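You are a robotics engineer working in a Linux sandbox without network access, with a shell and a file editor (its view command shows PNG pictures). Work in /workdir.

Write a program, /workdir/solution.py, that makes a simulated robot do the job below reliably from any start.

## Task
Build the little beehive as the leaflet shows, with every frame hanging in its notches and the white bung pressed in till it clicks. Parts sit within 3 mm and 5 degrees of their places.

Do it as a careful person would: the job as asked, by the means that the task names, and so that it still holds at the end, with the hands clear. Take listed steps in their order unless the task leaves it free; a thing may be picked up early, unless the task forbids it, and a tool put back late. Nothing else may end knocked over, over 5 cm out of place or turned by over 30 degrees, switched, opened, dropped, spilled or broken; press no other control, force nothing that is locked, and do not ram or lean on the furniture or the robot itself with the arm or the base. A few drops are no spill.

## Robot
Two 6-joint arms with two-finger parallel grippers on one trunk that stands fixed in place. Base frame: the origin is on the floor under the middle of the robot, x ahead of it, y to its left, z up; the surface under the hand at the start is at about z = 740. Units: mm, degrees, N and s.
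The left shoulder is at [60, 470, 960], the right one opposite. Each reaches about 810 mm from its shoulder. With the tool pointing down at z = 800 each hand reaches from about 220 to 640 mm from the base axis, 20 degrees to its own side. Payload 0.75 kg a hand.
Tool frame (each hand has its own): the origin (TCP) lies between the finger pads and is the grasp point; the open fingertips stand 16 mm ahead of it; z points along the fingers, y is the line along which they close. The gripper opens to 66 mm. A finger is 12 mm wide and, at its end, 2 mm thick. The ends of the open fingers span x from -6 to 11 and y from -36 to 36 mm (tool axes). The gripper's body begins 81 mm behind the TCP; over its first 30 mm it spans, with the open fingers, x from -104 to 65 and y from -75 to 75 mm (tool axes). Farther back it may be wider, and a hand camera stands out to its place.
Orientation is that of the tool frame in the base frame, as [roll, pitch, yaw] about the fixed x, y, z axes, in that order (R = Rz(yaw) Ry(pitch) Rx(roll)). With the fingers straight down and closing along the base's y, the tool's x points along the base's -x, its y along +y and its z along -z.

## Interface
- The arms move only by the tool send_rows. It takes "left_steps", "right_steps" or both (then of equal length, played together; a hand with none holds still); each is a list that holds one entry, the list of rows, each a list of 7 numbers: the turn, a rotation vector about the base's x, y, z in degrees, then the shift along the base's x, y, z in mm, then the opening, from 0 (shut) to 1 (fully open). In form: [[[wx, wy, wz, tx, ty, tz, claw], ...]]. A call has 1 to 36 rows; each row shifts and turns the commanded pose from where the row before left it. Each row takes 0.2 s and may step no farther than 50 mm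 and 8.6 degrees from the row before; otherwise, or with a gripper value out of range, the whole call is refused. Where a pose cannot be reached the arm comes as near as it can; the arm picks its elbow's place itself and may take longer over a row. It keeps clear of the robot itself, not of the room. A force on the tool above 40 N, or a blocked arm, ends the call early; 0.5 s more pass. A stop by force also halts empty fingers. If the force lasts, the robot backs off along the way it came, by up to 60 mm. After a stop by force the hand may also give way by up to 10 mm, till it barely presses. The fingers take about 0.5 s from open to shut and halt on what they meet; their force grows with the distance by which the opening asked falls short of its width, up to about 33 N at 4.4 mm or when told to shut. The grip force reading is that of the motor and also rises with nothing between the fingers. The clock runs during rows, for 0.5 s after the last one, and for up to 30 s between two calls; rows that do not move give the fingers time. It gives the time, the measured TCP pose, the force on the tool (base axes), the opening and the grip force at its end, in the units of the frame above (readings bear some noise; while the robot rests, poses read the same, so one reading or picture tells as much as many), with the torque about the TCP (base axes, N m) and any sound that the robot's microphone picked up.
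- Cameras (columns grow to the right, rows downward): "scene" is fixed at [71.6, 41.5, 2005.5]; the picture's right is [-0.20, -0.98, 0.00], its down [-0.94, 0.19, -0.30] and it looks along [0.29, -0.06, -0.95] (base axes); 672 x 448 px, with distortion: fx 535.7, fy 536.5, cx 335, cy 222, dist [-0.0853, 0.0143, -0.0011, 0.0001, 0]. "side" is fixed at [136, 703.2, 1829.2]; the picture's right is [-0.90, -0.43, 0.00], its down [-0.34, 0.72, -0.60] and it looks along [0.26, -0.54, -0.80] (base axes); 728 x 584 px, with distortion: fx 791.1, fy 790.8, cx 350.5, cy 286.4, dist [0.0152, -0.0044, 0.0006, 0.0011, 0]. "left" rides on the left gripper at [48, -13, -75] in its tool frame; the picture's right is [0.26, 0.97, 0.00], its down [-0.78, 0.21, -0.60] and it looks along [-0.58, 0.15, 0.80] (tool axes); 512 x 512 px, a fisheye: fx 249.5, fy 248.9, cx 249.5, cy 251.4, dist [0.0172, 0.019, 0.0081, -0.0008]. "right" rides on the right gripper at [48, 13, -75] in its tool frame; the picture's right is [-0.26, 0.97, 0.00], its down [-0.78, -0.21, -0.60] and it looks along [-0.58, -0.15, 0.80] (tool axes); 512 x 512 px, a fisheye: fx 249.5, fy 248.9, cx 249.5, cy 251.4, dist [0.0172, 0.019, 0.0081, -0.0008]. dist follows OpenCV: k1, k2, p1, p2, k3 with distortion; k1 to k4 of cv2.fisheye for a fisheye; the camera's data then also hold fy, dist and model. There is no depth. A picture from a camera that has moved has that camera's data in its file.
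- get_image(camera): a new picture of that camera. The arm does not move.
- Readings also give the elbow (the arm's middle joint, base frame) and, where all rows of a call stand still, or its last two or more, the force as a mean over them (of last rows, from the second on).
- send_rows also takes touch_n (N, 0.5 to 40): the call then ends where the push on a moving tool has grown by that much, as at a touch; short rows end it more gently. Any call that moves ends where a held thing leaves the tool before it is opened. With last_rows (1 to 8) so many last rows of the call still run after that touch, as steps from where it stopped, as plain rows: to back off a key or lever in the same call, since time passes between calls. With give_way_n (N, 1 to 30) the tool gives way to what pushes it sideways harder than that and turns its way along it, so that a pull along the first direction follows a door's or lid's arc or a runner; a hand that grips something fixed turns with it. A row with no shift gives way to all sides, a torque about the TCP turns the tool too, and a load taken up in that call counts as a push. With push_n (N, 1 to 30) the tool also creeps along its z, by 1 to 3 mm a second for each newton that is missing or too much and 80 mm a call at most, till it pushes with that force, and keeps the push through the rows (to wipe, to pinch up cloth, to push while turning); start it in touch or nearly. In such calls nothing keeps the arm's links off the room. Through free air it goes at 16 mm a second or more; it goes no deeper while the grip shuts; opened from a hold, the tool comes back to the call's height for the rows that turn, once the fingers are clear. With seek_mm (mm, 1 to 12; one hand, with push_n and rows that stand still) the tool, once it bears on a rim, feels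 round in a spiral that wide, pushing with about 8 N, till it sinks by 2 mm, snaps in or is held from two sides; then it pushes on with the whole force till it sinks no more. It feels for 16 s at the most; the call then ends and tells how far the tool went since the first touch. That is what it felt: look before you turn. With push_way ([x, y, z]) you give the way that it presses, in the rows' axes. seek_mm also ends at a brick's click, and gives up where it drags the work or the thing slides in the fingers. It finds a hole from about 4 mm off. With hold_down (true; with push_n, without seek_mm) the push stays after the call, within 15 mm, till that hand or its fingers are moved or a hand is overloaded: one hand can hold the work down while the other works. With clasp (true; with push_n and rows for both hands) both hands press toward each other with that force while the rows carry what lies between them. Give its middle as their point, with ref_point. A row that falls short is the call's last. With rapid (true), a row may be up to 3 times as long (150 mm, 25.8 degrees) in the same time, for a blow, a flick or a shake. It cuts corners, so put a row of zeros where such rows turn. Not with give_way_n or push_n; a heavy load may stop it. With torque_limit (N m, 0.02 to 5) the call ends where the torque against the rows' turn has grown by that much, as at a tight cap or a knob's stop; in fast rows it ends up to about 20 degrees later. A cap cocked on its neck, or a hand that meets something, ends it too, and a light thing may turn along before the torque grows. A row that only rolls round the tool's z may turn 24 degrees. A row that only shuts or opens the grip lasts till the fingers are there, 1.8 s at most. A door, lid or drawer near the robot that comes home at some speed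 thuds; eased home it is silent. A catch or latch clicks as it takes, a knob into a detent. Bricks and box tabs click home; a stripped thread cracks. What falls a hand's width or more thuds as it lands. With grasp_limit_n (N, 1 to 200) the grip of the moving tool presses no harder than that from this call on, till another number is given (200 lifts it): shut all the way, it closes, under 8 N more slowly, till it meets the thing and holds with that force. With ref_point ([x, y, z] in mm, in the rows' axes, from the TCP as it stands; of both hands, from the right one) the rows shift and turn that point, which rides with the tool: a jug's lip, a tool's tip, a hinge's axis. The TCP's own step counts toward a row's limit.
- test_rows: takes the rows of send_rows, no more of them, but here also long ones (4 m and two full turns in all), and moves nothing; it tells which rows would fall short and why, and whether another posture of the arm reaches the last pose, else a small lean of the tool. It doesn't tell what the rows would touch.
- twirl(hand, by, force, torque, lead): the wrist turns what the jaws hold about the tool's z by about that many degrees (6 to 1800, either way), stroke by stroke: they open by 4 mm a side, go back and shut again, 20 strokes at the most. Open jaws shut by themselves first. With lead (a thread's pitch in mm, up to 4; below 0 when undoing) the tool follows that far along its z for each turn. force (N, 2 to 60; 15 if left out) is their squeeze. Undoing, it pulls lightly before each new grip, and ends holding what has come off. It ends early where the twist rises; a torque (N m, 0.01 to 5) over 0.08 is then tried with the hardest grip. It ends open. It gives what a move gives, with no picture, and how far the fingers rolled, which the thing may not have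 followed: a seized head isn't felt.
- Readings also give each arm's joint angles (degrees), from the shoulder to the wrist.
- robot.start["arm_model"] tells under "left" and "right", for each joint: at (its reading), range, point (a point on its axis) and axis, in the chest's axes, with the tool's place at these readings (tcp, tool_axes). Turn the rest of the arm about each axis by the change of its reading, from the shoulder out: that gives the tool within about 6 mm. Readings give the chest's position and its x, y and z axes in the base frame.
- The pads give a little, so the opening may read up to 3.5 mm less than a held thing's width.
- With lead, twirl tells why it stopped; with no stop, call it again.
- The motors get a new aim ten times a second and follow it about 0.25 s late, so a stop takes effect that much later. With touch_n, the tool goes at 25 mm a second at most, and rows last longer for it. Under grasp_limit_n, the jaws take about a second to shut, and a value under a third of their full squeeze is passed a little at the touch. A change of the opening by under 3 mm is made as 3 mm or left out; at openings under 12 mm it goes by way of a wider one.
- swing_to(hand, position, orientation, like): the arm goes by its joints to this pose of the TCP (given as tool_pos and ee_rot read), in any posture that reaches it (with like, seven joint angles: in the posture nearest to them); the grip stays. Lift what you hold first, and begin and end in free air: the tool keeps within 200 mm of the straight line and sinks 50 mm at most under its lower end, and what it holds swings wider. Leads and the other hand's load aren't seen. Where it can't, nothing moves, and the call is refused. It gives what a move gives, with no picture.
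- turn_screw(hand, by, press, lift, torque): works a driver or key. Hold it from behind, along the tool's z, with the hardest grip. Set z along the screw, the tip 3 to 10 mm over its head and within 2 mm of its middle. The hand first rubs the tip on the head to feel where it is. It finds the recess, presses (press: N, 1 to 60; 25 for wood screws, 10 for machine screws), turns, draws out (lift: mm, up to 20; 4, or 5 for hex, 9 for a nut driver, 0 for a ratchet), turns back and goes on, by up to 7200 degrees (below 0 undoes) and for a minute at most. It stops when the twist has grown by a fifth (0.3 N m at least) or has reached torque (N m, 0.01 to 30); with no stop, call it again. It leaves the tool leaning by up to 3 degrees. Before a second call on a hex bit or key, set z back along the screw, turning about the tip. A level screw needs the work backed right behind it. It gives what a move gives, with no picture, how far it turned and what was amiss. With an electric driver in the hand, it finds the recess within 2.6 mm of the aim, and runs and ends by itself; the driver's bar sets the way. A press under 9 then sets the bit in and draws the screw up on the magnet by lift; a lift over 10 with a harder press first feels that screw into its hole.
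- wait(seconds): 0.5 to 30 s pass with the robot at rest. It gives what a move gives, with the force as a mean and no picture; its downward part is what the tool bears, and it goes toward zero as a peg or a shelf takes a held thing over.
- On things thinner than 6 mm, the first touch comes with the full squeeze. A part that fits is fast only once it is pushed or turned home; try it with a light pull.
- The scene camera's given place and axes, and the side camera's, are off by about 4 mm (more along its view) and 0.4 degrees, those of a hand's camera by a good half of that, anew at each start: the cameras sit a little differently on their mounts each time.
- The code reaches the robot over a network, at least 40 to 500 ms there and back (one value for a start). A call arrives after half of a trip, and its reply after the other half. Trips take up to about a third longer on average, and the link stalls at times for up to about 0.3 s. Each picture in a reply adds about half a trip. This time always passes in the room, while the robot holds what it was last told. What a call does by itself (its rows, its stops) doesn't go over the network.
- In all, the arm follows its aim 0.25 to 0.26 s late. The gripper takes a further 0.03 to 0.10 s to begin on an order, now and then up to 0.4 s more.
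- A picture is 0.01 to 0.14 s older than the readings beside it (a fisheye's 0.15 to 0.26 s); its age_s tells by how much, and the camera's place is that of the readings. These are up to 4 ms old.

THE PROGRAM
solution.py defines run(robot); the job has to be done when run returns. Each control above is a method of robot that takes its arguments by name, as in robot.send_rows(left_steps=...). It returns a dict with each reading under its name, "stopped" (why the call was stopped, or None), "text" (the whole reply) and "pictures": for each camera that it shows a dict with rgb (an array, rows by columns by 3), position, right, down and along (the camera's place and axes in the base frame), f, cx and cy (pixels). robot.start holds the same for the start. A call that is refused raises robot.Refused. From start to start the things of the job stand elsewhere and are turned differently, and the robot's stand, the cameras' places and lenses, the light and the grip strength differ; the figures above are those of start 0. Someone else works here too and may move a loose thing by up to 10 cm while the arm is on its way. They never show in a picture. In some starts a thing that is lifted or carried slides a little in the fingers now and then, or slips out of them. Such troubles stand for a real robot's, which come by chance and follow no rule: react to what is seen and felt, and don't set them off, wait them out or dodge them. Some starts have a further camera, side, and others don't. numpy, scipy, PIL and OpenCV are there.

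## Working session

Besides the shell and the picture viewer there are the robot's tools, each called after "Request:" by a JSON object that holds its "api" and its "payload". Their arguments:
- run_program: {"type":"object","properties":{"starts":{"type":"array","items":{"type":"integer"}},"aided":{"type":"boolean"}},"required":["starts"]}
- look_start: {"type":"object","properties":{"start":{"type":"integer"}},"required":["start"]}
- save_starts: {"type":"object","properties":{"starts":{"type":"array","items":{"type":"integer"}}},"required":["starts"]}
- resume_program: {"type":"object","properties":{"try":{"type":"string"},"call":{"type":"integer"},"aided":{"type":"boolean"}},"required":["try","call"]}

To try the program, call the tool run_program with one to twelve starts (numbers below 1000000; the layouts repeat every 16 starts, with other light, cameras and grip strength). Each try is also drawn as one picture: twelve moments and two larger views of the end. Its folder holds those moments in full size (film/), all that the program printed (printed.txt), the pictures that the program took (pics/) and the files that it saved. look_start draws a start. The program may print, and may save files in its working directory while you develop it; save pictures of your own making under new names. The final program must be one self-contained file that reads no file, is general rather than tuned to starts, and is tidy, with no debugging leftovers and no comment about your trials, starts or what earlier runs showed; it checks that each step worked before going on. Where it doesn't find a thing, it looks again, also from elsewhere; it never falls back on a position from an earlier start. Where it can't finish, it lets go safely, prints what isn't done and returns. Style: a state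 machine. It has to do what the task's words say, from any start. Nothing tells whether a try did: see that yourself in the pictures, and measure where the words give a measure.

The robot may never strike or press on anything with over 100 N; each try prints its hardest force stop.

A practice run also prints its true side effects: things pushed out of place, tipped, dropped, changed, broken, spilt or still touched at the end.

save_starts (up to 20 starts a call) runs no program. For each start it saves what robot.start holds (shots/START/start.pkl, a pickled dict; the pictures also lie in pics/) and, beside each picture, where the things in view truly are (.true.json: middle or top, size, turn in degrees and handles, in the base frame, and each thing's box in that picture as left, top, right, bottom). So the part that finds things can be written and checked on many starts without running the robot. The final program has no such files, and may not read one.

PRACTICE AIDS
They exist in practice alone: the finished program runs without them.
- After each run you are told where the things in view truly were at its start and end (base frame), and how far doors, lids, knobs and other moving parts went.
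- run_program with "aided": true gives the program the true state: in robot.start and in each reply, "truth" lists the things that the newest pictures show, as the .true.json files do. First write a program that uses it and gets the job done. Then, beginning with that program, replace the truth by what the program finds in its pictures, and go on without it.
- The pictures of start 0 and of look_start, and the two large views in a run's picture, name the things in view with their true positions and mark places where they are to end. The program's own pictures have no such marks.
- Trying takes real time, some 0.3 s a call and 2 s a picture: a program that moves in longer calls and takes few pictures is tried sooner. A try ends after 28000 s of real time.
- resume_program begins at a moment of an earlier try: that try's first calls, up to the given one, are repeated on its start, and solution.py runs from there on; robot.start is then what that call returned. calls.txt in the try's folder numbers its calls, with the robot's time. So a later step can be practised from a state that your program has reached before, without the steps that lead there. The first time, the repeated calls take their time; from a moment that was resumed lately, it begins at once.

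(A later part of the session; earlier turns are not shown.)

```bash
cd /workdir; cat src/h_plan.py src/i_bench.py dev/tail.py dev/e6.py dev/p2.py
```

```text
# ---------------------------------------------------------------------------------------------------- placing the hive

HIVE_MIDDLE = at(x=-20)


def footprint(body):
    """The outline of a body on the table."""
    return cv2.convexHull(np.float32(apply(body.pose, body.shape.corners)[:, :2]))[:, 0]


class TableMap:
    """How far each spot of the table lies from some bodies, and from the end of what is known to be table."""
    CELL = 2.0

    def __init__(self, obstacles, known):
        free = np.zeros(np.int32(np.ptp(WORK_AREA, axis=0) / self.CELL)[::-1], np.uint8)
        cv2.fillConvexPoly(free, self.cells(known), 1)
        free = cv2.dilate(free, np.ones((25, 25)))
        for body in obstacles:
            cv2.fillConvexPoly(free, self.cells(footprint(body)), 0)
        self.distance = (ndimage.distance_transform_edt(free) - ndimage.distance_transform_edt(1 - free)) * self.CELL

    def cells(self, spots):
        return np.int32(np.rint((np.clip(spots, WORK_AREA[0], WORK_AREA[1] - self.CELL) - WORK_AREA[0]) / self.CELL))

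    def room(self, stands, half):
        """The clearance of a rectangle with these half sizes at each stand (x, y, yaw)."""
        grid = np.array(list(itertools.product(*(np.linspace(-h, h, int(h / 8) + 2) for h in half))))
        grid = grid[(abs(grid) == half).any(1) | (np.arange(len(grid)) % 3 == 0)]
        cos, sin = np.cos(np.radians(stands[:, 2])), np.sin(np.radians(stands[:, 2]))
        least = np.inf
        for x, y in grid:
            i, j = self.cells(stands[:, :2] + np.c_[cos * x - sin * y, sin * x + cos * y]).T
            least = np.minimum(least, self.distance[j, i])
        return least


class HiveRoutes:
    """All stands (x, y, yaw) of the hive's middle on a grid, and the cost of sliding it between them."""
    AXES = (np.arange(310, 721, 10.0), np.arange(-330, 201, 10.0), np.arange(-180, 180, 7.5))
    HALF = (139, 74)
    SHIFT_COST = 1.5

    def __init__(self, table, start):
        self.table, self.start = table, start
        axes = [axis + value - axis[abs(axis - value).argmin()] for axis, value in zip(self.AXES, start)]
        stands = np.stack(np.meshgrid(*axes, indexing='ij'), -1)
        room = table.room(stands.reshape(-1, 3), self.HALF).reshape(stands.shape[:3])
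        self.least = min(5, table.room(start[None], self.HALF)[0] - 1)
        free = room >= self.least
        self.stands, self.toll = stands[free], 1 + np.maximum(0, 16 - room[free]) ** 2 / 30
        self.here = norm(self.stands - start, axis=1).argmin()
        number = np.pad(np.where(free, np.cumsum(free).reshape(free.shape) - 1, -1), ((1, 1), (1, 1), (0, 0)),
                        constant_values=-1)
        joins = []
        for step in list(itertools.product((-1, 0, 1), repeat=3))[:13]:
            other = np.roll(number, step, (0, 1, 2))
            a, b = number[(number >= 0) & (other >= 0)], other[(number >= 0) & (other >= 0)]
            joins.append((norm(np.multiply(step, (0.04, 0.04, 0.1))) * (self.toll[a] + self.toll[b]) / 2, a, b))
        cost, a, b = map(np.concatenate, zip(*joins))
        self.graph = sparse.csr_matrix((np.r_[cost, cost], (np.r_[a, b], np.r_[b, a])), (len(self.stands), len(self.stands) + 1))

    def plan(self, costs):
        """The least total cost of steps with these costs by stand, and the stands on the way to the first step."""
        ahead, count = 0, len(self.stands)
        for cost in reversed(costs):
            staying = ahead + np.minimum(cost, 50) + 0.01
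            graph = sparse.vstack([self.graph, sparse.csr_matrix(np.r_[staying, 0])])
            moving, toward = csgraph.dijkstra(graph, indices=count, return_predecessors=True)
            ahead = np.minimum(staying, moving[:count] + self.SHIFT_COST)
        path = [self.here]
        while ahead[self.here] < staying[self.here] and toward[path[-1]] != count:
            path.append(toward[path[-1]])
        route = self.stands[path]
        route[:, 2] = np.unwrap(route[:, 2], period=360)
        return ahead[self.here], route


def stand_of(T):
    return np.r_[(T @ HIVE_MIDDLE)[:2, 3], yaw_of(T)]


def hive_at(stand):
    return at(*stand[:2], TABLE_Z, stand[2]) @ inverse(HIVE_MIDDLE)


class Reach:
    """What the best of some ways into a seat costs an arm, by the hive's distance and turn from its shoulder."""
    DISTANCES, TURNS = np.arange(380, 860, 10), np.arange(-180, 181, 5)
    HIVES = np.array([hive_at((d, 0, t)) for d, t in itertools.product(DISTANCES, TURNS)])

    def __init__(self, arm, seat, ways):
        self.arm = arm
        best = np.full(len(self.HIVES), 50.0)
        for grip, T, slide, cost in ways:
            tool = np.round(at(z=-SHOULDER[arm.side][2]) @ T @ grip.tool, 6) + 0
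            best = np.minimum(best, cost + self.efforts(tool.tobytes(), slide, seat.above))
        self.table = best.reshape(len(self.DISTANCES), -1)

    @staticmethod
    @functools.lru_cache(None)
    def efforts(tool, low, high):
        tool = np.frombuffer(tool).reshape(4, 4)
        return np.float32(np.maximum(*(effort(joints_for(Reach.HIVES @ (at(z=z) @ tool))) for z in (low, high))))

    def cost(self, stands, margin=6):
        x, y = (stands[:, :2] - self.arm.shoulder.pose[:2, 3]).T
        turn = wrap(stands[:, 2] - np.degrees(np.arctan2(y, x)))
        cells = [(np.hypot(x, y) + margin - self.DISTANCES[0]) / 10, (turn - self.TURNS[0]) / 5]
        return ndimage.map_coordinates(self.table, cells, order=1, cval=50)


# ---------------------------------------------------------------------------------------------------- the workbench

# Things that stand on the table, the plainest to see first, with the parts that they hold at the outset.
STANDS = {
    'leaflet': [], 'roof': [],
    'rack': [('side wall', at(0, 0, 8)), ('side wall', at(0, 52, 8)), ('end wall', at(68, -52, 8)),
             ('entrance wall', at(-68, -52, 8))],
    'cradle': [('frame', at(x, 0, 110.3)) for x in (44, 0, -44, -88)] + [('excluder', at(88, 0, 110.3))],
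    'crown board': [], 'feeder': [], 'floor': [], 'block': [('gate', at(-27.5, 0, 4))], 'bung': [],
}
ON_TABLE = np.array([1, 1, 0.03, 0.02, 0.02, 0.7])
IN_STAND = (0.7, 0.7, 0.3, 1.0, 0.5, 0.4)
IN_SEAT = (0.6, 0.6, 0.3, 0.4, 0.4, 0.4)


def rest_pose(kind):
    return at(z=TABLE_Z + 2) @ turned(y=-60) if kind == 'leaflet' else at(z=TABLE_Z)


class Bench:
    """The robot, what it believes about the table, and its ways of looking and of getting about."""

    def __init__(self, robot):
        self.robot, self.belief, self.rng = robot, Belief(), np.random.default_rng(0)
        self.arms = [Arm(robot, self.belief, side) for side in SHOULDER]
        self.fixed_cameras = [name for name in ('scene', 'side') if name in robot.start['pictures']]
        self.cameras = {arm.side: arm.camera for arm in self.arms}
        for name in self.fixed_cameras:
            given = Picture.given_pose(robot.start['pictures'][name])
            self.cameras[name] = Camera(self.belief, None, given, (4, 4, 7, 0.35, 0.35, 0.35))
        self.bodies = []
        for kind, parts in STANDS.items():
            stand = Body(self.belief, kind)
            self.bodies += [stand] + [Body(self.belief, part, stand, T, IN_STAND) for part, T in parts]
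        self.hive = self.body('floor')

    def body(self, kind):
        return next(body for body in self.bodies if body.kind == kind)

    def other(self, arm):
        return self.arms[arm is self.arms[0]]

    def group(self, root):
        return [body for body in self.bodies if body.rides_on(root)]

    def besides(self, *roots):
        return [body for body in self.bodies if body.found and not any(map(body.rides_on, roots))]

    # ------------------------------------------------------------------------------------------------ looking

    def picture(self, name):
        shot = self.robot.get_image(camera=name)['pictures'][name]
        for arm in self.arms:
            if arm.side == name:
                arm.read(Picture.given_pose(shot) @ inverse(CAMERA_MOUNT[name]))
        return Picture(shot, self.cameras[name])

    def match(self, picture):
        Sighting(picture, self.besides()).match_bodies(self.rng)
        dev_match(self, picture)  # DEV

    def look(self, arm):
        picture = self.picture(arm.side)
        if not arm.camera.checked and arm.width > FULL_OPENING - 0.5:
            arm.camera.checked = Sighting(picture, [arm.tool]).match_fingers(self.rng)
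        self.match(picture)
        return picture

    def find(self, picture, roots):
        """Searches a picture for things that stand on the table."""
        finder = Finder(picture, self.rng)
        finder.leave_out(self.besides(*roots))
        for root in roots:
            rest = rest_pose(root.kind)
            results = finder.find(placed(self.group(root), rest @ inverse(root.pose)))
            results = dev_find(root, results)  # DEV
            if results and results[0][0] > 0.4:
                root.put(None, results[0][1] @ rest, 5 * ON_TABLE)
                finder.leave_out(self.group(root))
                for body in self.group(root):
                    body.found = True
        self.match(picture)

    def view_of(self, arm, spot, keep_from=(), side=None):
        """A tool pose from which the arm's camera sees a spot well, if it can from a side (a level direction)."""
        toward = spot[:2] - arm.shoulder.pose[:2, 3]
        bearing = np.degrees(np.arctan2(toward[1], toward[0]))
        views = []
        for swing, tilt, distance in itertools.product(range(-75, 76, 15), (15, 30, 42, 54), range(150, 420, 30)):
            T = at(yaw=bearing + swing) @ turned(y=180 - tilt)
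            T[:3, 3] = spot - apply(T, CAMERA_MOUNT[arm.side][:3, 3] + distance * unit(np.array([-0.2, 0, 1])))
            askew = 0 if side is None else 1 + unit(T[:2, 2]) @ side[:2]
            views.append((distance / 100 + abs(tilt - 45) / 40 + askew + 0.5 * effort(arm.posture(T)), T))
        hands = [(shape_of('hand'), T) for T in (self.other(arm).tool.pose, *keep_from)]
        things = placed(self.besides(arm.tool))
        for cost, T in sorted(views, key=lambda view: view[0]):
            points = apply(T, hand_skin(FULL_OPENING))
            if cost < np.inf and clearance(points, things, 40) >= 40 and clearance(points, hands, 55) >= 55:
                return T
        raise Setback(f'the {arm.side} hand finds no place to look from')

    # ------------------------------------------------------------------------------------------------ getting about

    def route(self, arm, goal, start=None):
        """Postures that lift the hand and its load, cross over everything and come down on the goal; else None."""
        start = arm.tool.pose if start is None else start
        points = hand_skin(round(max(arm.opening, arm.width)))[::2]
        if arm.load:
            points = np.vstack([points, apply(arm.load.local, skin(arm.load.kind, 20))])
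        things, hand = placed(self.besides(arm.tool)), [(shape_of('hand'), self.other(arm).tool.pose)]
        for height in (30, 135, 165, 205, 250):
            A, B = (arm.within_reach(at(z=max(0, TABLE_Z + height - apply(T, points)[:, 2].min())) @ T) for T in (start, goal))
            for crossing in arm.crossings(A, B):
                path = np.vstack([arm.line(A, start=start, spacing=35), crossing, arm.line(goal, start=B, spacing=30)])
                if (strain(path).max() < max(1.15, strain(path[0]) + 0.1) and abs(np.diff(path, axis=0)).max() < 25
                        and all(clearance(apply(arm.pose_at(q), points), things + hand, 18) >= 18 for q in crossing)):
                    return path
        return None

    def travel(self, arm, goal):
        path = self.route(arm, goal)
        if path is None and not self.other(arm).load and not self.is_parked(self.other(arm)):
            self.park(self.other(arm))
            path = self.route(arm, goal)
        if path is None:
            raise Setback(f'the {arm.side} hand finds no free way')
        arm.follow(path)

    def is_parked(self, arm):
        return abs(arm.joints.reading - arm.parked).max() < 6

    def park(self, arm):
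        if not self.is_parked(arm):
            path = self.route(arm, arm.pose_at(arm.parked))
            if path is None:
                raise Setback(f'the {arm.side} hand finds no free way out')
            arm.follow(path)

    def inspect(self, arm, spot, **options):
        view = self.view_of(arm, spot, **options)
        arm.opening = FULL_OPENING
        self.travel(arm, view)
        return self.look(arm)

# ---- development aids
import pickle,time,os,traceback
LOG=open('log.txt','w');REC=[None]
np.set_printoptions(suppress=True,linewidth=200,precision=1,floatmode='fixed')
def log(*a): print('%d t%.0f'%(REC[0].n,REC[0].t),*[round(float(x),2) if isinstance(x,(float,np.floating)) else x for x in a],file=LOG,flush=True)
TRUE={'hive floor':('floor',(-20,0,69)),'notched side wall':('side wall',(0,0,50)),'end wall':('end wall',(0,0,50)),'entrance wall':('entrance wall',(0,-4,50)),'wax frame':('frame',(0,0,-42.5)),'queen excluder':('excluder',(0,0,-49)),'candy feeder':('feeder',(0,0,42)),'entrance gate':('gate',(0,-10,26)),'crown board':('crown board',(0,0,11)),'hive roof':('roof',(0,0,28)),'feed hole bung':('bung',(0,0,10)),'small parts block':('block',(0,0,13)),'slotted board':('rack',(0,0,10)),'frame cradle':('cradle',(0,0,51))}
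class Rec:
    def __init__(s,robot):
        s.robot=robot;s.start=robot.start;s.Refused=robot.Refused;s.n=0;s.t=0;s.truth=robot.start.get('truth');s.f=open('rec.pkl','wb');pickle.dump(('start',{},robot.start),s.f);REC[0]=s
    def __getattr__(s,name):
        def call(**kw):
            try: r=getattr(s.robot,name)(**kw)
            except s.Refused as e:
                log('REFUSED',name,e);pickle.dump((name,kw,str(e)),s.f);s.n+=1;raise
            s.n+=1;s.t=r.get('time',s.t);s.truth=r.get('truth',s.truth);pickle.dump((name,kw,r),s.f);s.f.flush()
            odd={k:v for k,v in r.items() if v and not k.startswith(('left_','right_','chest')) and k not in ('time','text','truth','pictures')}
            if odd: log('   >>',odd)
            return r
        return call
def true_poses(kind):
    return [(at(*t['centre'],t['yaw'])@pose(-np.array(TRUE[t['name']][1])),t) for t in REC[0].truth or [] if TRUE.get(t['name'],[0])[0]==kind]
def dev_true(body):
    c=true_poses(body.kind);h=true_poses('floor')
    if not c or not h: return ''
    T,t=min(c,key=lambda v:norm((v[0]-body.pose)[:3,3]))
    if body.kind=='floor': return f"TRUE {t['centre']} {t['yaw']} tilt {t['tilt']}"
    T=inverse(h[0][0])@T;return f"TRUE in hive {T[:3,3]} yaw {yaw_of(T):.0f} tilt {t['tilt']}"
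def tw(T): return np.r_[T[:3,3],turn_of(T)]
def dev_find(root,results):
    c=true_poses(root.kind) or [(T@inverse(L),t) for k,L in STANDS.get(root.kind,[])[-1:] for T,t in true_poses(k)]
    if c and results:
        d=tw(inverse(c[0][0])@results[0][1]@rest_pose(root.kind));d[5]=0 if root.kind=='bung' else wrap(2*d[5])/2 if root.kind in('roof','feeder') else d[5]
        if norm(d[:2])>28 or abs(d[5])>14:
            log('BADFIND',root.kind,[round(float(r[0]),2) for r in results],d);return [(1,c[0][0]@at(z=-TABLE_Z))]
    return results
def dev_match(bench,picture):
    name=[k for k,v in bench.cameras.items() if v is picture.camera][0]
    log('  look',name,' '.join(f'{b.kind[:3]}{b.match:.1f}'.replace('0.','.') for b in bench.besides() if b.match is not None))
    E=Edges.of(picture,bench.besides());im=cv2.resize(np.uint8(np.clip(np.exp(picture.logs)-25,0,255))[:,:,::-1],None,fx=2,fy=2,interpolation=cv2.INTER_CUBIC)
    for p,t in zip(E.pixel*2+.5,E.along): cv2.line(im,np.int32((p-t)*16).tolist(),np.int32((p+t)*16).tolist(),(255,0,255),1,cv2.LINE_AA,4)
    cv2.imwrite(f'ov{REC[0].n:04d}.jpg',im,[1,92])
def run(robot):
    try: main(Rec(robot))
    except Exception: log(traceback.format_exc())
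    log('END cpu',time.process_time())
def show(a,goal,tag):
    r=a.reply;log(tag,a.side,'miss',(a.tool.pose-goal)[:3,3],turn_of(a.tool.pose@inverse(goal)),'F',r[a.side+'_contact_force'],'w',a.width,r[a.side+'_gripper_force'],'q',a.joints.reading)
def settle(a,goal,n=2,tol=1.2):
    for i in range(n):
        if apart(a.tool.pose,goal)[0]>tol: a.follow(a.line(goal));show(a,goal,' settle')
def grab(B,a,part,g):
    G=lambda z:at(z=z)@part.pose@g.tool
    a.opening=FULL_OPENING;T=a.within_reach(G(60));B.travel(a,T);show(a,T,'pre');B.look(a)
    a.opening=g.width+24;a.follow(a.line(G(38)));show(a,G(38),'near');a.follow(a.line(G(0),spacing=10));show(a,G(0),'at');settle(a,G(0));B.look(a);settle(a,G(0));a.open_to(0);show(a,G(0),'shut')
def main(robot):
    B=Bench(robot);L,R=B.arms;H=B.hive
    for a in B.arms:
        a.swing(a.parked);log('fingers',Sighting(Picture(robot.start['pictures'][a.side],a.camera),[a.tool]).match_fingers(B.rng),tw(a.camera.local@inverse(CAMERA_MOUNT[a.side])))
    B.find(B.picture('scene'),[b for b in B.bodies if b.parent is None]);B.match(B.picture('side'))
    for a,ks in ((L,('cradle','rack','floor')),(R,('crown board','floor'))):
        for k in ks: B.inspect(a,apply(B.body(k).pose,(0,0,60)));log(a.joints.error,a.shoulder.pose[:3,3])
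        B.park(a)
    log('hive',stand_of(H.pose),dev_true(H))
    s0=stand_of(H.pose);s1=min([((477,-13),(447,57,-84)),((453,-60),(423,10,-84)),((537,-11),(477,29,-78)),((529,-8),(469,22,-82))],key=lambda v:norm(v[0]-s0[:2]))[1]
    path=[hive_at(s) for s in np.linspace(s0,s1,16)];ob=placed(B.besides(H))
    c,a,g=min(((effort(a.posture(np.array(path)@g.tool)).max()+g.cost+99*(min(g.room(T,ob,24) for T in path[::5])<4),a,g) for a in B.arms for g in grips_of('floor')),key=lambda v:v[0]);log('drag',c,a.side,g.tilt,tw(g.tool))
    grab(B,a,H,g);H.hand_to(a.tool);H.loosen((2,2,1,1,1,2));B.look(a);log('in hand',tw(g.tool@H.local),dev_true(H))
    for i in range(1,16,5):
        a.follow(a.line(*[T@g.tool for T in path[i:i+5]]),free=False);show(a,path[i+4]@g.tool,'drag');H.loosen((6,6,2,1.5,1.5,4));B.look(a);log('in hand',tw(g.tool@H.local),stand_of(H.pose),dev_true(H))
    a.open_to(g.width+20);H.put(None,hive_at(stand_of(H.pose)),ON_TABLE*3);a.follow(a.line(a.within_reach(at(z=50)@a.tool.pose)));a.open_to(66);B.look(a);log('hive',stand_of(H.pose),dev_true(H))
    if a is R: B.park(R)
    seat=LEAFLET[1];W=B.body('side wall');ob=placed(B.besides(W))
    c,g,T,sl=min(((c+max(effort(L.posture(H.pose@at(z=z)@T@g.tool)) for z in (sl,140))+.5*effort(L.posture(W.pose@g.tool))+99*(g.room(W.pose,ob,24)<2),g,T,sl) for g,T,sl,c in ways_into(seat)),key=lambda v:v[0]);log('wall',c,g.tilt,g.tool[:3,3],sl)
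    grab(B,L,W,g);W.parent.loosen(ON_TABLE);W.hand_to(L.tool);L.load=W;W.loosen((1.5,)*6);B.look(L);log('in hand',tw(g.tool@W.local))
    L.follow(L.line(L.within_reach(at(z=40)@L.tool.pose)));W.loosen((1.5,)*6);B.look(L);log('in hand',tw(g.tool@W.local),L.width,L.reply['left_contact_force'])
    S=lambda z:H.pose@at(z=z)@T
    B.travel(L,S(145)@inverse(W.local));W.loosen((1,)*6);B.look(L);log('in hand',tw(g.tool@W.local))
    B.inspect(R,apply(S(126),(30,0,0)),keep_from=[S(z)@g.tool for z in (0,70)])
    def rep(tag):
        log(tag,'pred',tw(inverse(S(126))@W.pose),'F',L.reply['left_contact_force']);W.loosen((.5,)*6);H.loosen(ON_TABLE*.5)
        for a in B.arms: B.look(a)
        log(tag,'seen',tw(inverse(S(126))@W.pose),'hand',tw(g.tool@W.local),stand_of(H.pose),dev_true(W))
    rep('hover');tol=(.3,.3,.6,1.5,.4,.2)
    for k,off in enumerate(((0,2),(0,-1.3),(2,0),(0,0),(0,0),(0,0))):
        for i in range(3): L.follow([L.step_to(W.pose,S(129)@at(*off),tol)]);log('  servo',tw(inverse(S(126))@W.pose))
        rep('over');L.follow(np.linspace(L.joints.reading,L.step_to(W.pose,S(121)@at(*off),tol),4)[1:],free=False);rep('DOWN')
        if k>2 and (inverse(S(126))@W.pose)[2,3]<-3: break
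    else: return
    for z in (90,50,sl+1): L.follow(L.line(S(z)@inverse(W.local),spacing=8),free=False);rep('z%d'%z)
    L.open_to(18);W.put(H,T,(1,1,3,1,1,1));L.load=None;L.follow(L.line(at(z=60)@L.tool.pose));rep('end')
from sol import *
import pickle,sys,time,multiprocessing as mp,glob
import fit0
KIND={'side':'side wall','end':'end wall','entrance':'entrance wall','crown':'crown board'}
def job(s):
    t0=time.time();B=Belief();rb=type('R',(),dict(start=pickle.load(open(f'../shots/{s}/start.pkl','rb'))));arms=[Arm(rb,B,h) for h in SHOULDER]
    bodies=[Body(B,KIND.get(k,k),None,T) for k,T in fit0.world(fit0.truth(s))];get=lambda k:[b for b in bodies if b.kind==k]
    hive=get('floor')[0];left=sorted(bodies,key=lambda b:b.pose[0,3] if b.kind=='side wall' else b.pose[1,3]);RE=[];PK=[]
    for seat in LEAFLET:
        part=[b for b in left if b.kind==seat.kind][0];left.remove(part);ob=placed([b for b in left if b is not hive]);re=[]
        for arm in arms:
            pc={}
            for g in grips_of(seat.kind):
                c=np.inf
                for lean in ((0,4,8) if 'wall' in seat.kind else (0,)):
                    T=part.pose@turned(x=lean);e=max(effort(arm.posture(T@at(z=z)@g.tool)) for z in (0,25))*.5+lean*.1
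                    if e<c and g.room(T,ob,12)>1.5: c=e
                pc[g]=c
            re.append(Reach(arm,seat,[(g,T,sl,c+pc[g]) for g,T,sl,c in ways_into(seat) if np.isfinite(pc[g])]))
        RE.append(re)
    known=cv2.convexHull(np.vstack([footprint(b) for b in bodies]))[:,0];out=f'{s}: start {stand_of(hive.pose).round()}'
    im=np.full((400,280,3),255,np.uint8);px=lambda p:np.int32(np.c_[(p[:,0]-220)/2,(330-p[:,1])/2])
    for b in bodies: cv2.polylines(im,[px(footprint(b))],True,(0,0,0))
    for skip in ((),('feeder','bung')):
        tm=TableMap([b for b in bodies if b.kind in ('rack','cradle','block','roof','crown board','feeder','bung') and b.kind not in skip],known)
        R=HiveRoutes(tm,stand_of(hive.pose));C=[np.array([r.cost(R.stands) for r in re]) for re in RE];out+='\n   '
        for k in range(len(C)):
            tot,route=R.plan([c.min(0) for c in C[k:]])
            if k==0: out+='tot %.0f'%tot
            if len(route)>1:
                d=R.stands-route[-1];d[:,2]=wrap(d[:,2]);R.here=norm(d,axis=1).argmin();out+=' ->(%.0f,%.0f,%.0f)'%tuple(route[-1])
                if skip: cv2.polylines(im,[px(cv2.convexHull(np.float32(apply(hive_at(route[-1]),hive.shape.corners)[:,:2]))[:,0])],True,(255-k*18,0,k*18))
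            c=C[k][:,R.here];out+=' %s%s%.0f'%(LEAFLET[k].kind[:2],'LR'[c.argmin()],c.min())
    return out+' %.0fs'%(time.time()-t0),im
R=mp.Pool(2).map(job,range(16),1)
for r in R: print(r[0])
cv2.imwrite('a.png',np.vstack([np.hstack([r[1] for r in (R+R)[i:i+6]]) for i in (0,6,12)]))
```

```bash
cd /workdir; ls runs/009_start13 | head -50; grep -v -e '^>>' -e 'look' runs/009_start13/log.txt | cut -c1-220 | tail -40
```

```text
calls.txt
film
film.png
log.txt
ov0003.jpg
ov0004.jpg
ov0006.jpg
ov0008.jpg
ov0010.jpg
ov0013.jpg
ov0015.jpg
ov0018.jpg
ov0021.jpg
ov0023.jpg
ov0025.jpg
ov0027.jpg
ov0029.jpg
ov0033.jpg
ov0035.jpg
ov0038.jpg
ov0040.jpg
ov0042.jpg
ov0044.jpg
ov0046.jpg
ov0047.jpg
ov0048.jpg
ov0052.jpg
ov0053.jpg
ov0055.jpg
ov0056.jpg
ov0060.jpg
ov0061.jpg
ov0063.jpg
ov0064.jpg
ov0068.jpg
ov0069.jpg
ov0071.jpg
ov0072.jpg
ov0076.jpg
ov0077.jpg
ov0079.jpg
ov0080.jpg
ov0082.jpg
ov0083.jpg
ov0085.jpg
ov0086.jpg
ov0088.jpg
ov0089.jpg
ov0092.jpg
ov0093.jpg
61 t102 over seen [ 1.6  0.7  3.7 -0.2 -0.5  0.0] hand [-0.3 -0.1  1.0  0.4 -0.3 -0.4] [445.4  56.8 -84.5] TRUE in hive [  2.8 -61.2 141.0] yaw 1 tilt 1
62 t104    >> {"left joints allow a turn about the tool's z of": [140.0, -200.0]}
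62 t104 DOWN pred [ 0.6  0.4 -3.9 -0.2 -0.2  0.1] F [3.4, -2.0, 7.9]
64 t104 DOWN seen [ 1.0  0.2 -4.1 -0.4 -0.6  0.1] hand [ 0.1 -0.2  0.8  0.2 -0.6 -0.4] [445.2  56.8 -84.4] TRUE in hive [  1.7 -62.1 134.0] yaw 1 tilt 1
65 t106    >> {"left joints allow a turn about the tool's z of": [140.0, -200.0]}
65 t106   servo [1.8 1.3 3.6 0.8 0.0 0.4]
66 t107    >> {"left joints allow a turn about the tool's z of": [140.0, -200.0]}
66 t107   servo [ 2.3  0.3  2.5  0.3 -0.1 -0.1]
67 t108    >> {"left joints allow a turn about the tool's z of": [140.0, -200.0]}
67 t108   servo [ 2.5  0.6  1.5  0.3 -0.1  0.2]
67 t108 over pred [ 2.5  0.6  1.5  0.3 -0.1  0.2] F [-9.9, 13.0, -4.2]
69 t108 over seen [ 3.2  0.3  1.4  0.2 -0.3  0.3] hand [ 0.6 -0.3  0.7  0.1 -0.9 -0.3] [445.2  56.8 -84.4] TRUE in hive [  3.6 -62.8 139.0] yaw -0 tilt 1
70 t110    >> {"left joints allow a turn about the tool's z of": [140.0, -200.0]}
70 t110 DOWN pred [ 2.7  1.8 -4.8  0.2 -0.1 -0.2] F [2.6, -2.7, 7.0]
72 t110 DOWN seen [ 2.3  1.5 -4.8  0.2 -0.6  0.1] hand [ 0.5 -0.2  0.7  0.1 -1.4 -0.1] [445.3  56.8 -84.4] TRUE in hive [  3.7 -61.8 133.0] yaw -1 tilt 3
73 t112    >> {"left joints allow a turn about the tool's z of": [140.0, -200.0]}
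73 t112   servo [-0.1  1.0  3.1  0.7 -0.2 -0.0]
74 t113    >> {"left joints allow a turn about the tool's z of": [140.0, -200.0]}
74 t113   servo [-0.3 -0.5  2.2  0.3 -0.1 -0.0]
75 t114    >> {"left joints allow a turn about the tool's z of": [140.0, -200.0]}
75 t114   servo [-0.3 -0.4  2.0  0.3 -0.1 -0.0]
75 t114 over pred [-0.3 -0.4  2.0  0.3 -0.1 -0.0] F [-8.9, 13.2, -4.2]
77 t114 over seen [ 0.4 -0.1  2.1  0.4 -0.4  0.4] hand [ 0.8 -0.2  0.8  0.3 -1.8  0.1] [445.0  57.1 -84.6] TRUE in hive [  2.7 -62.2 140.0] yaw -0 tilt 3
78 t116    >> {"left joints allow a turn about the tool's z of": [140.0, -200.0]}
78 t116 DOWN pred [ 1.5  0.6 -4.2  0.5 -0.3 -0.2] F [1.4, -2.4, 5.2]
80 t116 DOWN seen [ 2.0  0.6 -4.0  0.5 -0.7 -0.1] hand [ 1.2 -0.2  1.0  0.3 -2.1  0.2] [444.9  57.1 -84.6] TRUE in hive [  3.7 -61.3 134.0] yaw -0 tilt 3
81 t118    >> {"left joints allow a turn about the tool's z of": [140.0, -200.0]}
81 t118 z90 pred [ -0.7   2.0 -34.7   0.3  -0.2   0.0] F [-6.4, 9.3, 1.7]
83 t118 z90 seen [ -0.7   2.1 -34.9   0.3  -0.3   0.0] hand [ 1.2 -0.1  1.0  0.3 -2.1  0.2] [444.8  57.0 -84.6] TRUE in hive [  7.8 -60.7 103.0] yaw -0 tilt 22
84 t121    >> {"left joints allow a turn about the tool's z of": [140.0, -210.0]}
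84 t121 z50 pred [  0.8   0.9 -74.2   0.4  -0.4  -0.2] F [-0.5, 2.7, 3.8]
86 t121 z50 seen [ -0.1   1.2 -74.2   0.4  -0.3  -0.5] hand [ 1.2 -0.1  1.0  0.3 -2.1  0.2] [444.1  56.5 -84.2] TRUE in hive [ 15.7 -62.1  70.0] yaw -1 tilt 46
87 t123    >> {"left joints allow a turn about the tool's z of": [140.0, -210.0]}
87 t123 z1 pred [  9.5   5.1 -89.5   1.4  -2.7  -0.4] F [-5.2, 11.4, 28.7]
89 t123 z1 seen [  9.0   4.3 -89.6   1.3  -2.6  -0.5] hand [ 1.3 -0.2  1.0  0.3 -2.2  0.2] [444.3  56.3 -84.2] TRUE in hive [ 14.9 -60.0  68.0] yaw -1 tilt 47
90 t126    >> {'left hand out of reach, approached as far as the arm can': "row 1 (row 1: the arm can't take that pose from this posture; short by 0.0 mm and 4.0 degrees)", "left joints allow a turn about the tool's z of
91 t128    >> {"left joints allow a turn about the tool's z of": [140.0, -210.0]}
91 t128 end pred [   0.0    0.0 -126.0    0.0    0.0    0.0] F [-0.1, 0.9, -4.5]
93 t128 end seen [   0.0    0.0 -126.0    0.0    0.0    0.0] hand [  2.7 -62.0  73.4   0.0 170.0   0.0] [444.2  56.5 -84.1] TRUE in hive [ 14.8 -61.0  68.0] yaw -1 tilt 47
93 t128 END cpu 20.19
```

```bash
cd /workdir; sed -i "s/not k.startswith(('left_','right_','chest'))/not k.startswith(('left_','right_','chest','left joints','right joints'))/" dev/tail.py; grep -v -e '>>' -e 'look' runs/009_start13/log.txt | cut -c1-200 | sed -n '28,52p'; cat dev/mont.py; cd runs/009_start13; python3 -c "
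import cv2,numpy as np
a=[cv2.imread(f'ov{n:04d}.jpg') for n in (79,80)]
cv2.imwrite('/workdir/dev/a.png',np.hstack(a))"
```

```text
42 t83 in hand [ 0.3  0.2  0.3  0.5 -0.3 -0.2] 9.2 [-0.6, -0.1, -7.0]
44 t87 in hand [ 0.2  0.4  0.4  0.6 -0.2 -0.1]
46 t93 hover pred [-1.9 -0.9 20.4  0.4  0.3 -0.3] F [11.1, -13.4, 2.6]
48 t93 hover seen [-2.2 -1.0 20.5  0.4  0.4 -0.4] hand [-0.6  0.3  1.0  0.7  0.1 -0.1] [445.7  56.7 -84.3] TRUE in hive [ -1.5 -63.3 158.0] yaw -1 tilt 0
49 t95   servo [-0.9  0.3 -0.5 -0.8  0.3  0.1]
50 t96   servo [ 0.1  2.3  1.3 -0.1  0.2 -0.3]
51 t97   servo [-1.0  2.0  2.3 -0.2  0.1  0.1]
51 t97 over pred [-1.0  2.0  2.3 -0.2  0.1  0.1] F [3.0, -4.6, -3.9]
53 t97 over seen [-0.9  2.2  2.4 -0.2  0.0  0.1] hand [-0.8  0.2  1.2  0.6  0.1 -0.1] [445.6  56.8 -84.3] TRUE in hive [ -1.2 -60.3 140.0] yaw -0 tilt 1
54 t99 DOWN pred [ 1.0  2.2 -2.7 -0.6 -0.2  0.1] F [0.6, -1.7, 5.5]
56 t99 DOWN seen [ 0.9  1.0 -2.9 -1.3 -0.2  0.1] hand [-0.5 -0.4  1.0  0.1 -0.0 -0.3] [445.7  56.6 -84.3] TRUE in hive [  0.8 -60.5 135.0] yaw -0 tilt 2
57 t101   servo [-1.4 -2.1  2.3 -1.0  0.3 -0.0]
58 t102   servo [ 0.7 -0.4  3.7 -0.6 -0.2 -0.1]
59 t102   servo [ 0.8 -0.2  3.8 -0.5 -0.2 -0.1]
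59 t102 over pred [ 0.8 -0.2  3.8 -0.5 -0.2 -0.1] F [12.5, -15.0, 1.2]
61 t102 over seen [ 1.6  0.7  3.7 -0.2 -0.5  0.0] hand [-0.3 -0.1  1.0  0.4 -0.3 -0.4] [445.4  56.8 -84.5] TRUE in hive [  2.8 -61.2 141.0] yaw 1 tilt 1
62 t104 DOWN pred [ 0.6  0.4 -3.9 -0.2 -0.2  0.1] F [3.4, -2.0, 7.9]
64 t104 DOWN seen [ 1.0  0.2 -4.1 -0.4 -0.6  0.1] hand [ 0.1 -0.2  0.8  0.2 -0.6 -0.4] [445.2  56.8 -84.4] TRUE in hive [  1.7 -62.1 134.0] yaw 1 tilt 1
65 t106   servo [1.8 1.3 3.6 0.8 0.0 0.4]
66 t107   servo [ 2.3  0.3  2.5  0.3 -0.1 -0.1]
67 t108   servo [ 2.5  0.6  1.5  0.3 -0.1  0.2]
67 t108 over pred [ 2.5  0.6  1.5  0.3 -0.1  0.2] F [-9.9, 13.0, -4.2]
69 t108 over seen [ 3.2  0.3  1.4  0.2 -0.3  0.3] hand [ 0.6 -0.3  0.7  0.1 -0.9 -0.3] [445.2  56.8 -84.4] TRUE in hive [  3.6 -62.8 139.0] yaw -0 tilt 1
70 t110 DOWN pred [ 2.7  1.8 -4.8  0.2 -0.1 -0.2] F [2.6, -2.7, 7.0]
72 t110 DOWN seen [ 2.3  1.5 -4.8  0.2 -0.6  0.1] hand [ 0.5 -0.2  0.7  0.1 -1.4 -0.1] [445.3  56.8 -84.4] TRUE in hive [  3.7 -61.8 133.0] yaw -1 tilt 3
import pickle,cv2,numpy as np,json
for g in range(2):
    ims=[]
    for s in range(g*8,g*8+8):
        d=pickle.load(open(f'shots/{s}/start.pkl','rb'))
        im=d['pictures']['scene']['rgb'][:,:,::-1].copy()
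        print(s,{c:p['rgb'].shape for c,p in d['pictures'].items()}, d['pictures']['scene']['position'],d['pictures']['scene']['f'], d['pictures'].get('side',{}).get('position'))
        im=cv2.resize(im,(672,448))
        cv2.putText(im,str(s),(10,30),0,1,(0,0,255),2)
        ims.append(im)
    cv2.imwrite(f'dev/m{g}.png',np.vstack([np.hstack(ims[i:i+2]) for i in range(0,8,2)]))
```

View /workdir/dev/a.png

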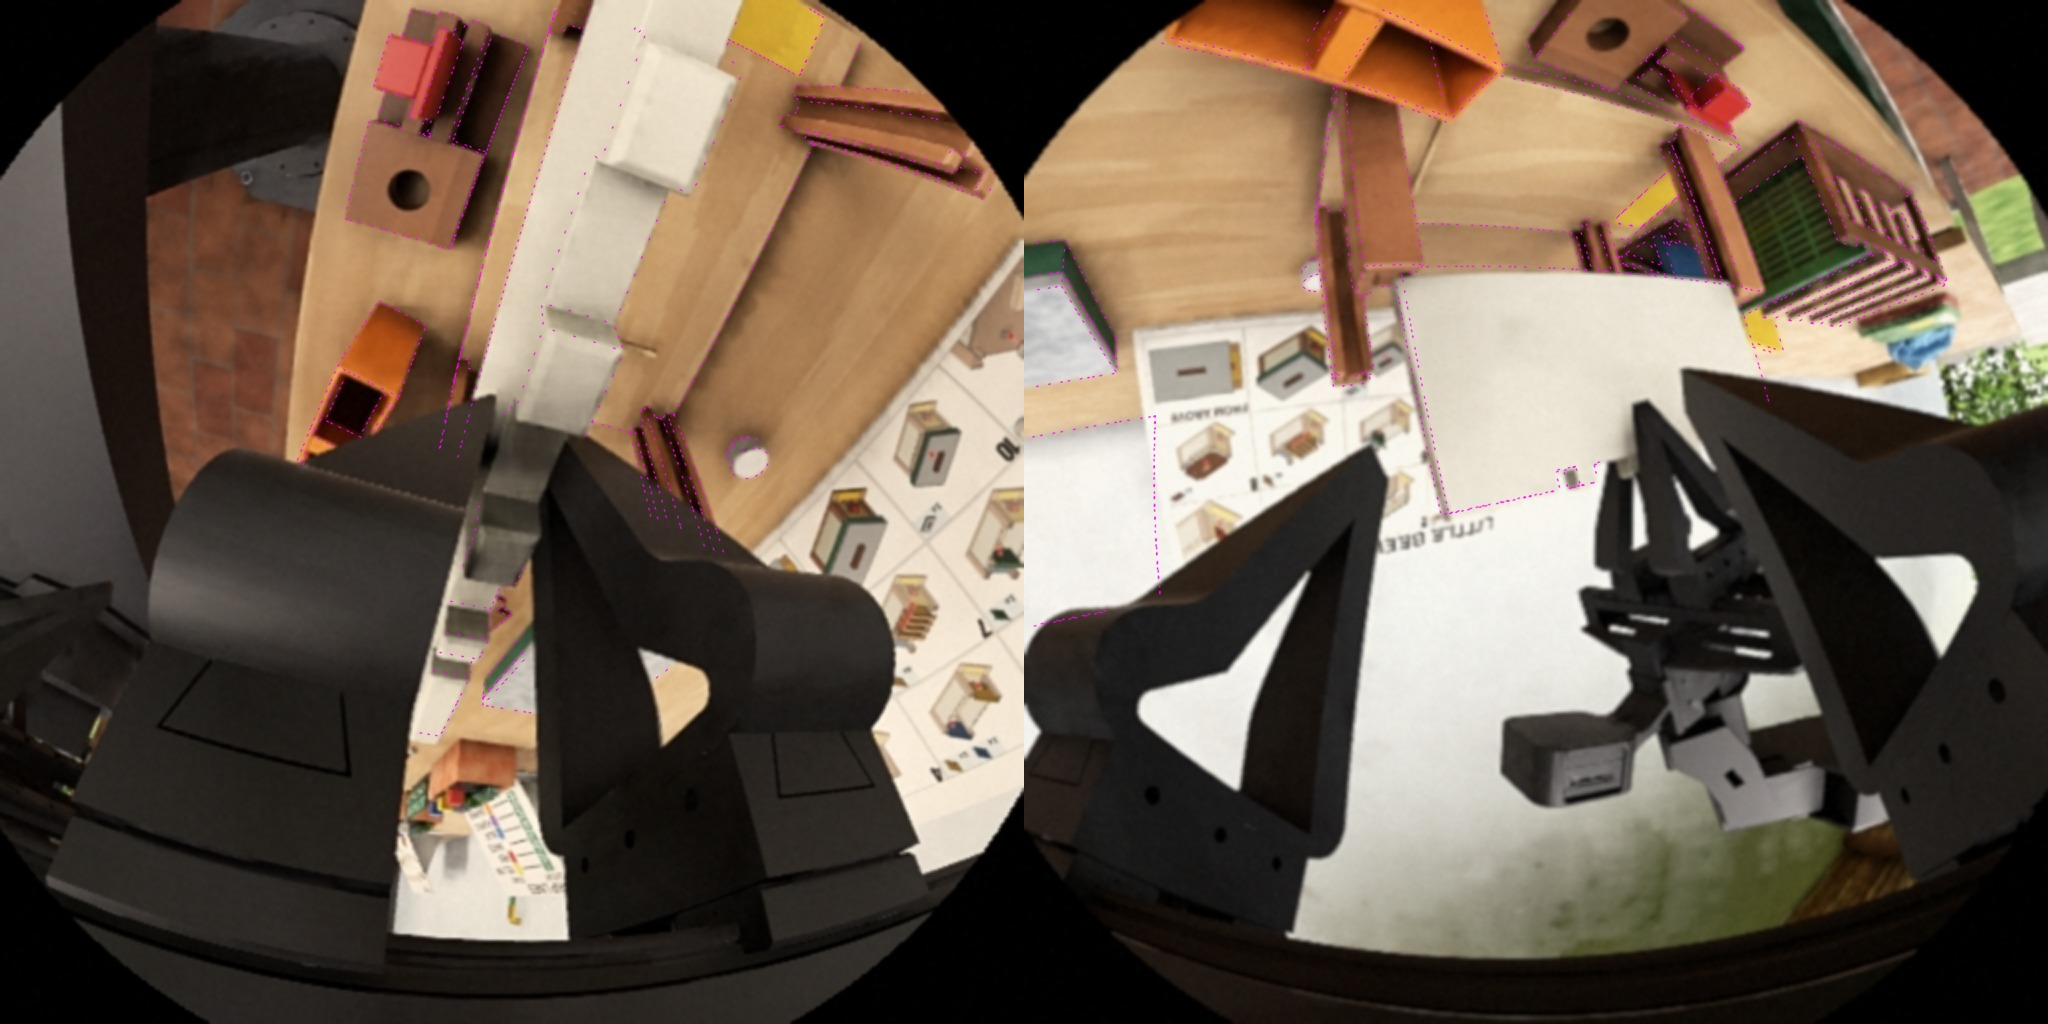

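```bash
cd /workdir; cat > dev/rec.py <<'E'
import pickle
def load(d):
    f=open(f'/workdir/runs/{d}/rec.pkl','rb');R=[]
    while True:
        try: R.append(pickle.load(f))
        except Exception: return R
E
cd dev; python3 -c "
import cv2,numpy as np,rec
out=[]
for d,ns in (('009_start13',(10,15,21,35)),('009_start4',(10,15,21,35))):
    R=rec.load(d);row=[]
    for n in ns:
        while R[n][0]!='get_image': n+=1
        im=list(R[n][2]['pictures'].values())[0]['rgb'][:,:,::-1]
        row.append(cv2.resize(im[:300,100:400],(500,500),interpolation=cv2.INTER_CUBIC))
    out.append(np.hstack(row))
cv2.imwrite('a.png',np.vstack(out))"; ls ../runs/009_start4/film
```

```text
00_0s.png
01_15s.png
02_25s.png
03_47s.png
04_65s.png
05_78s.png
06_89s.png
07_100s.png
08_116s.png
09_136s.png
10_153s.png
11_162s.png
```

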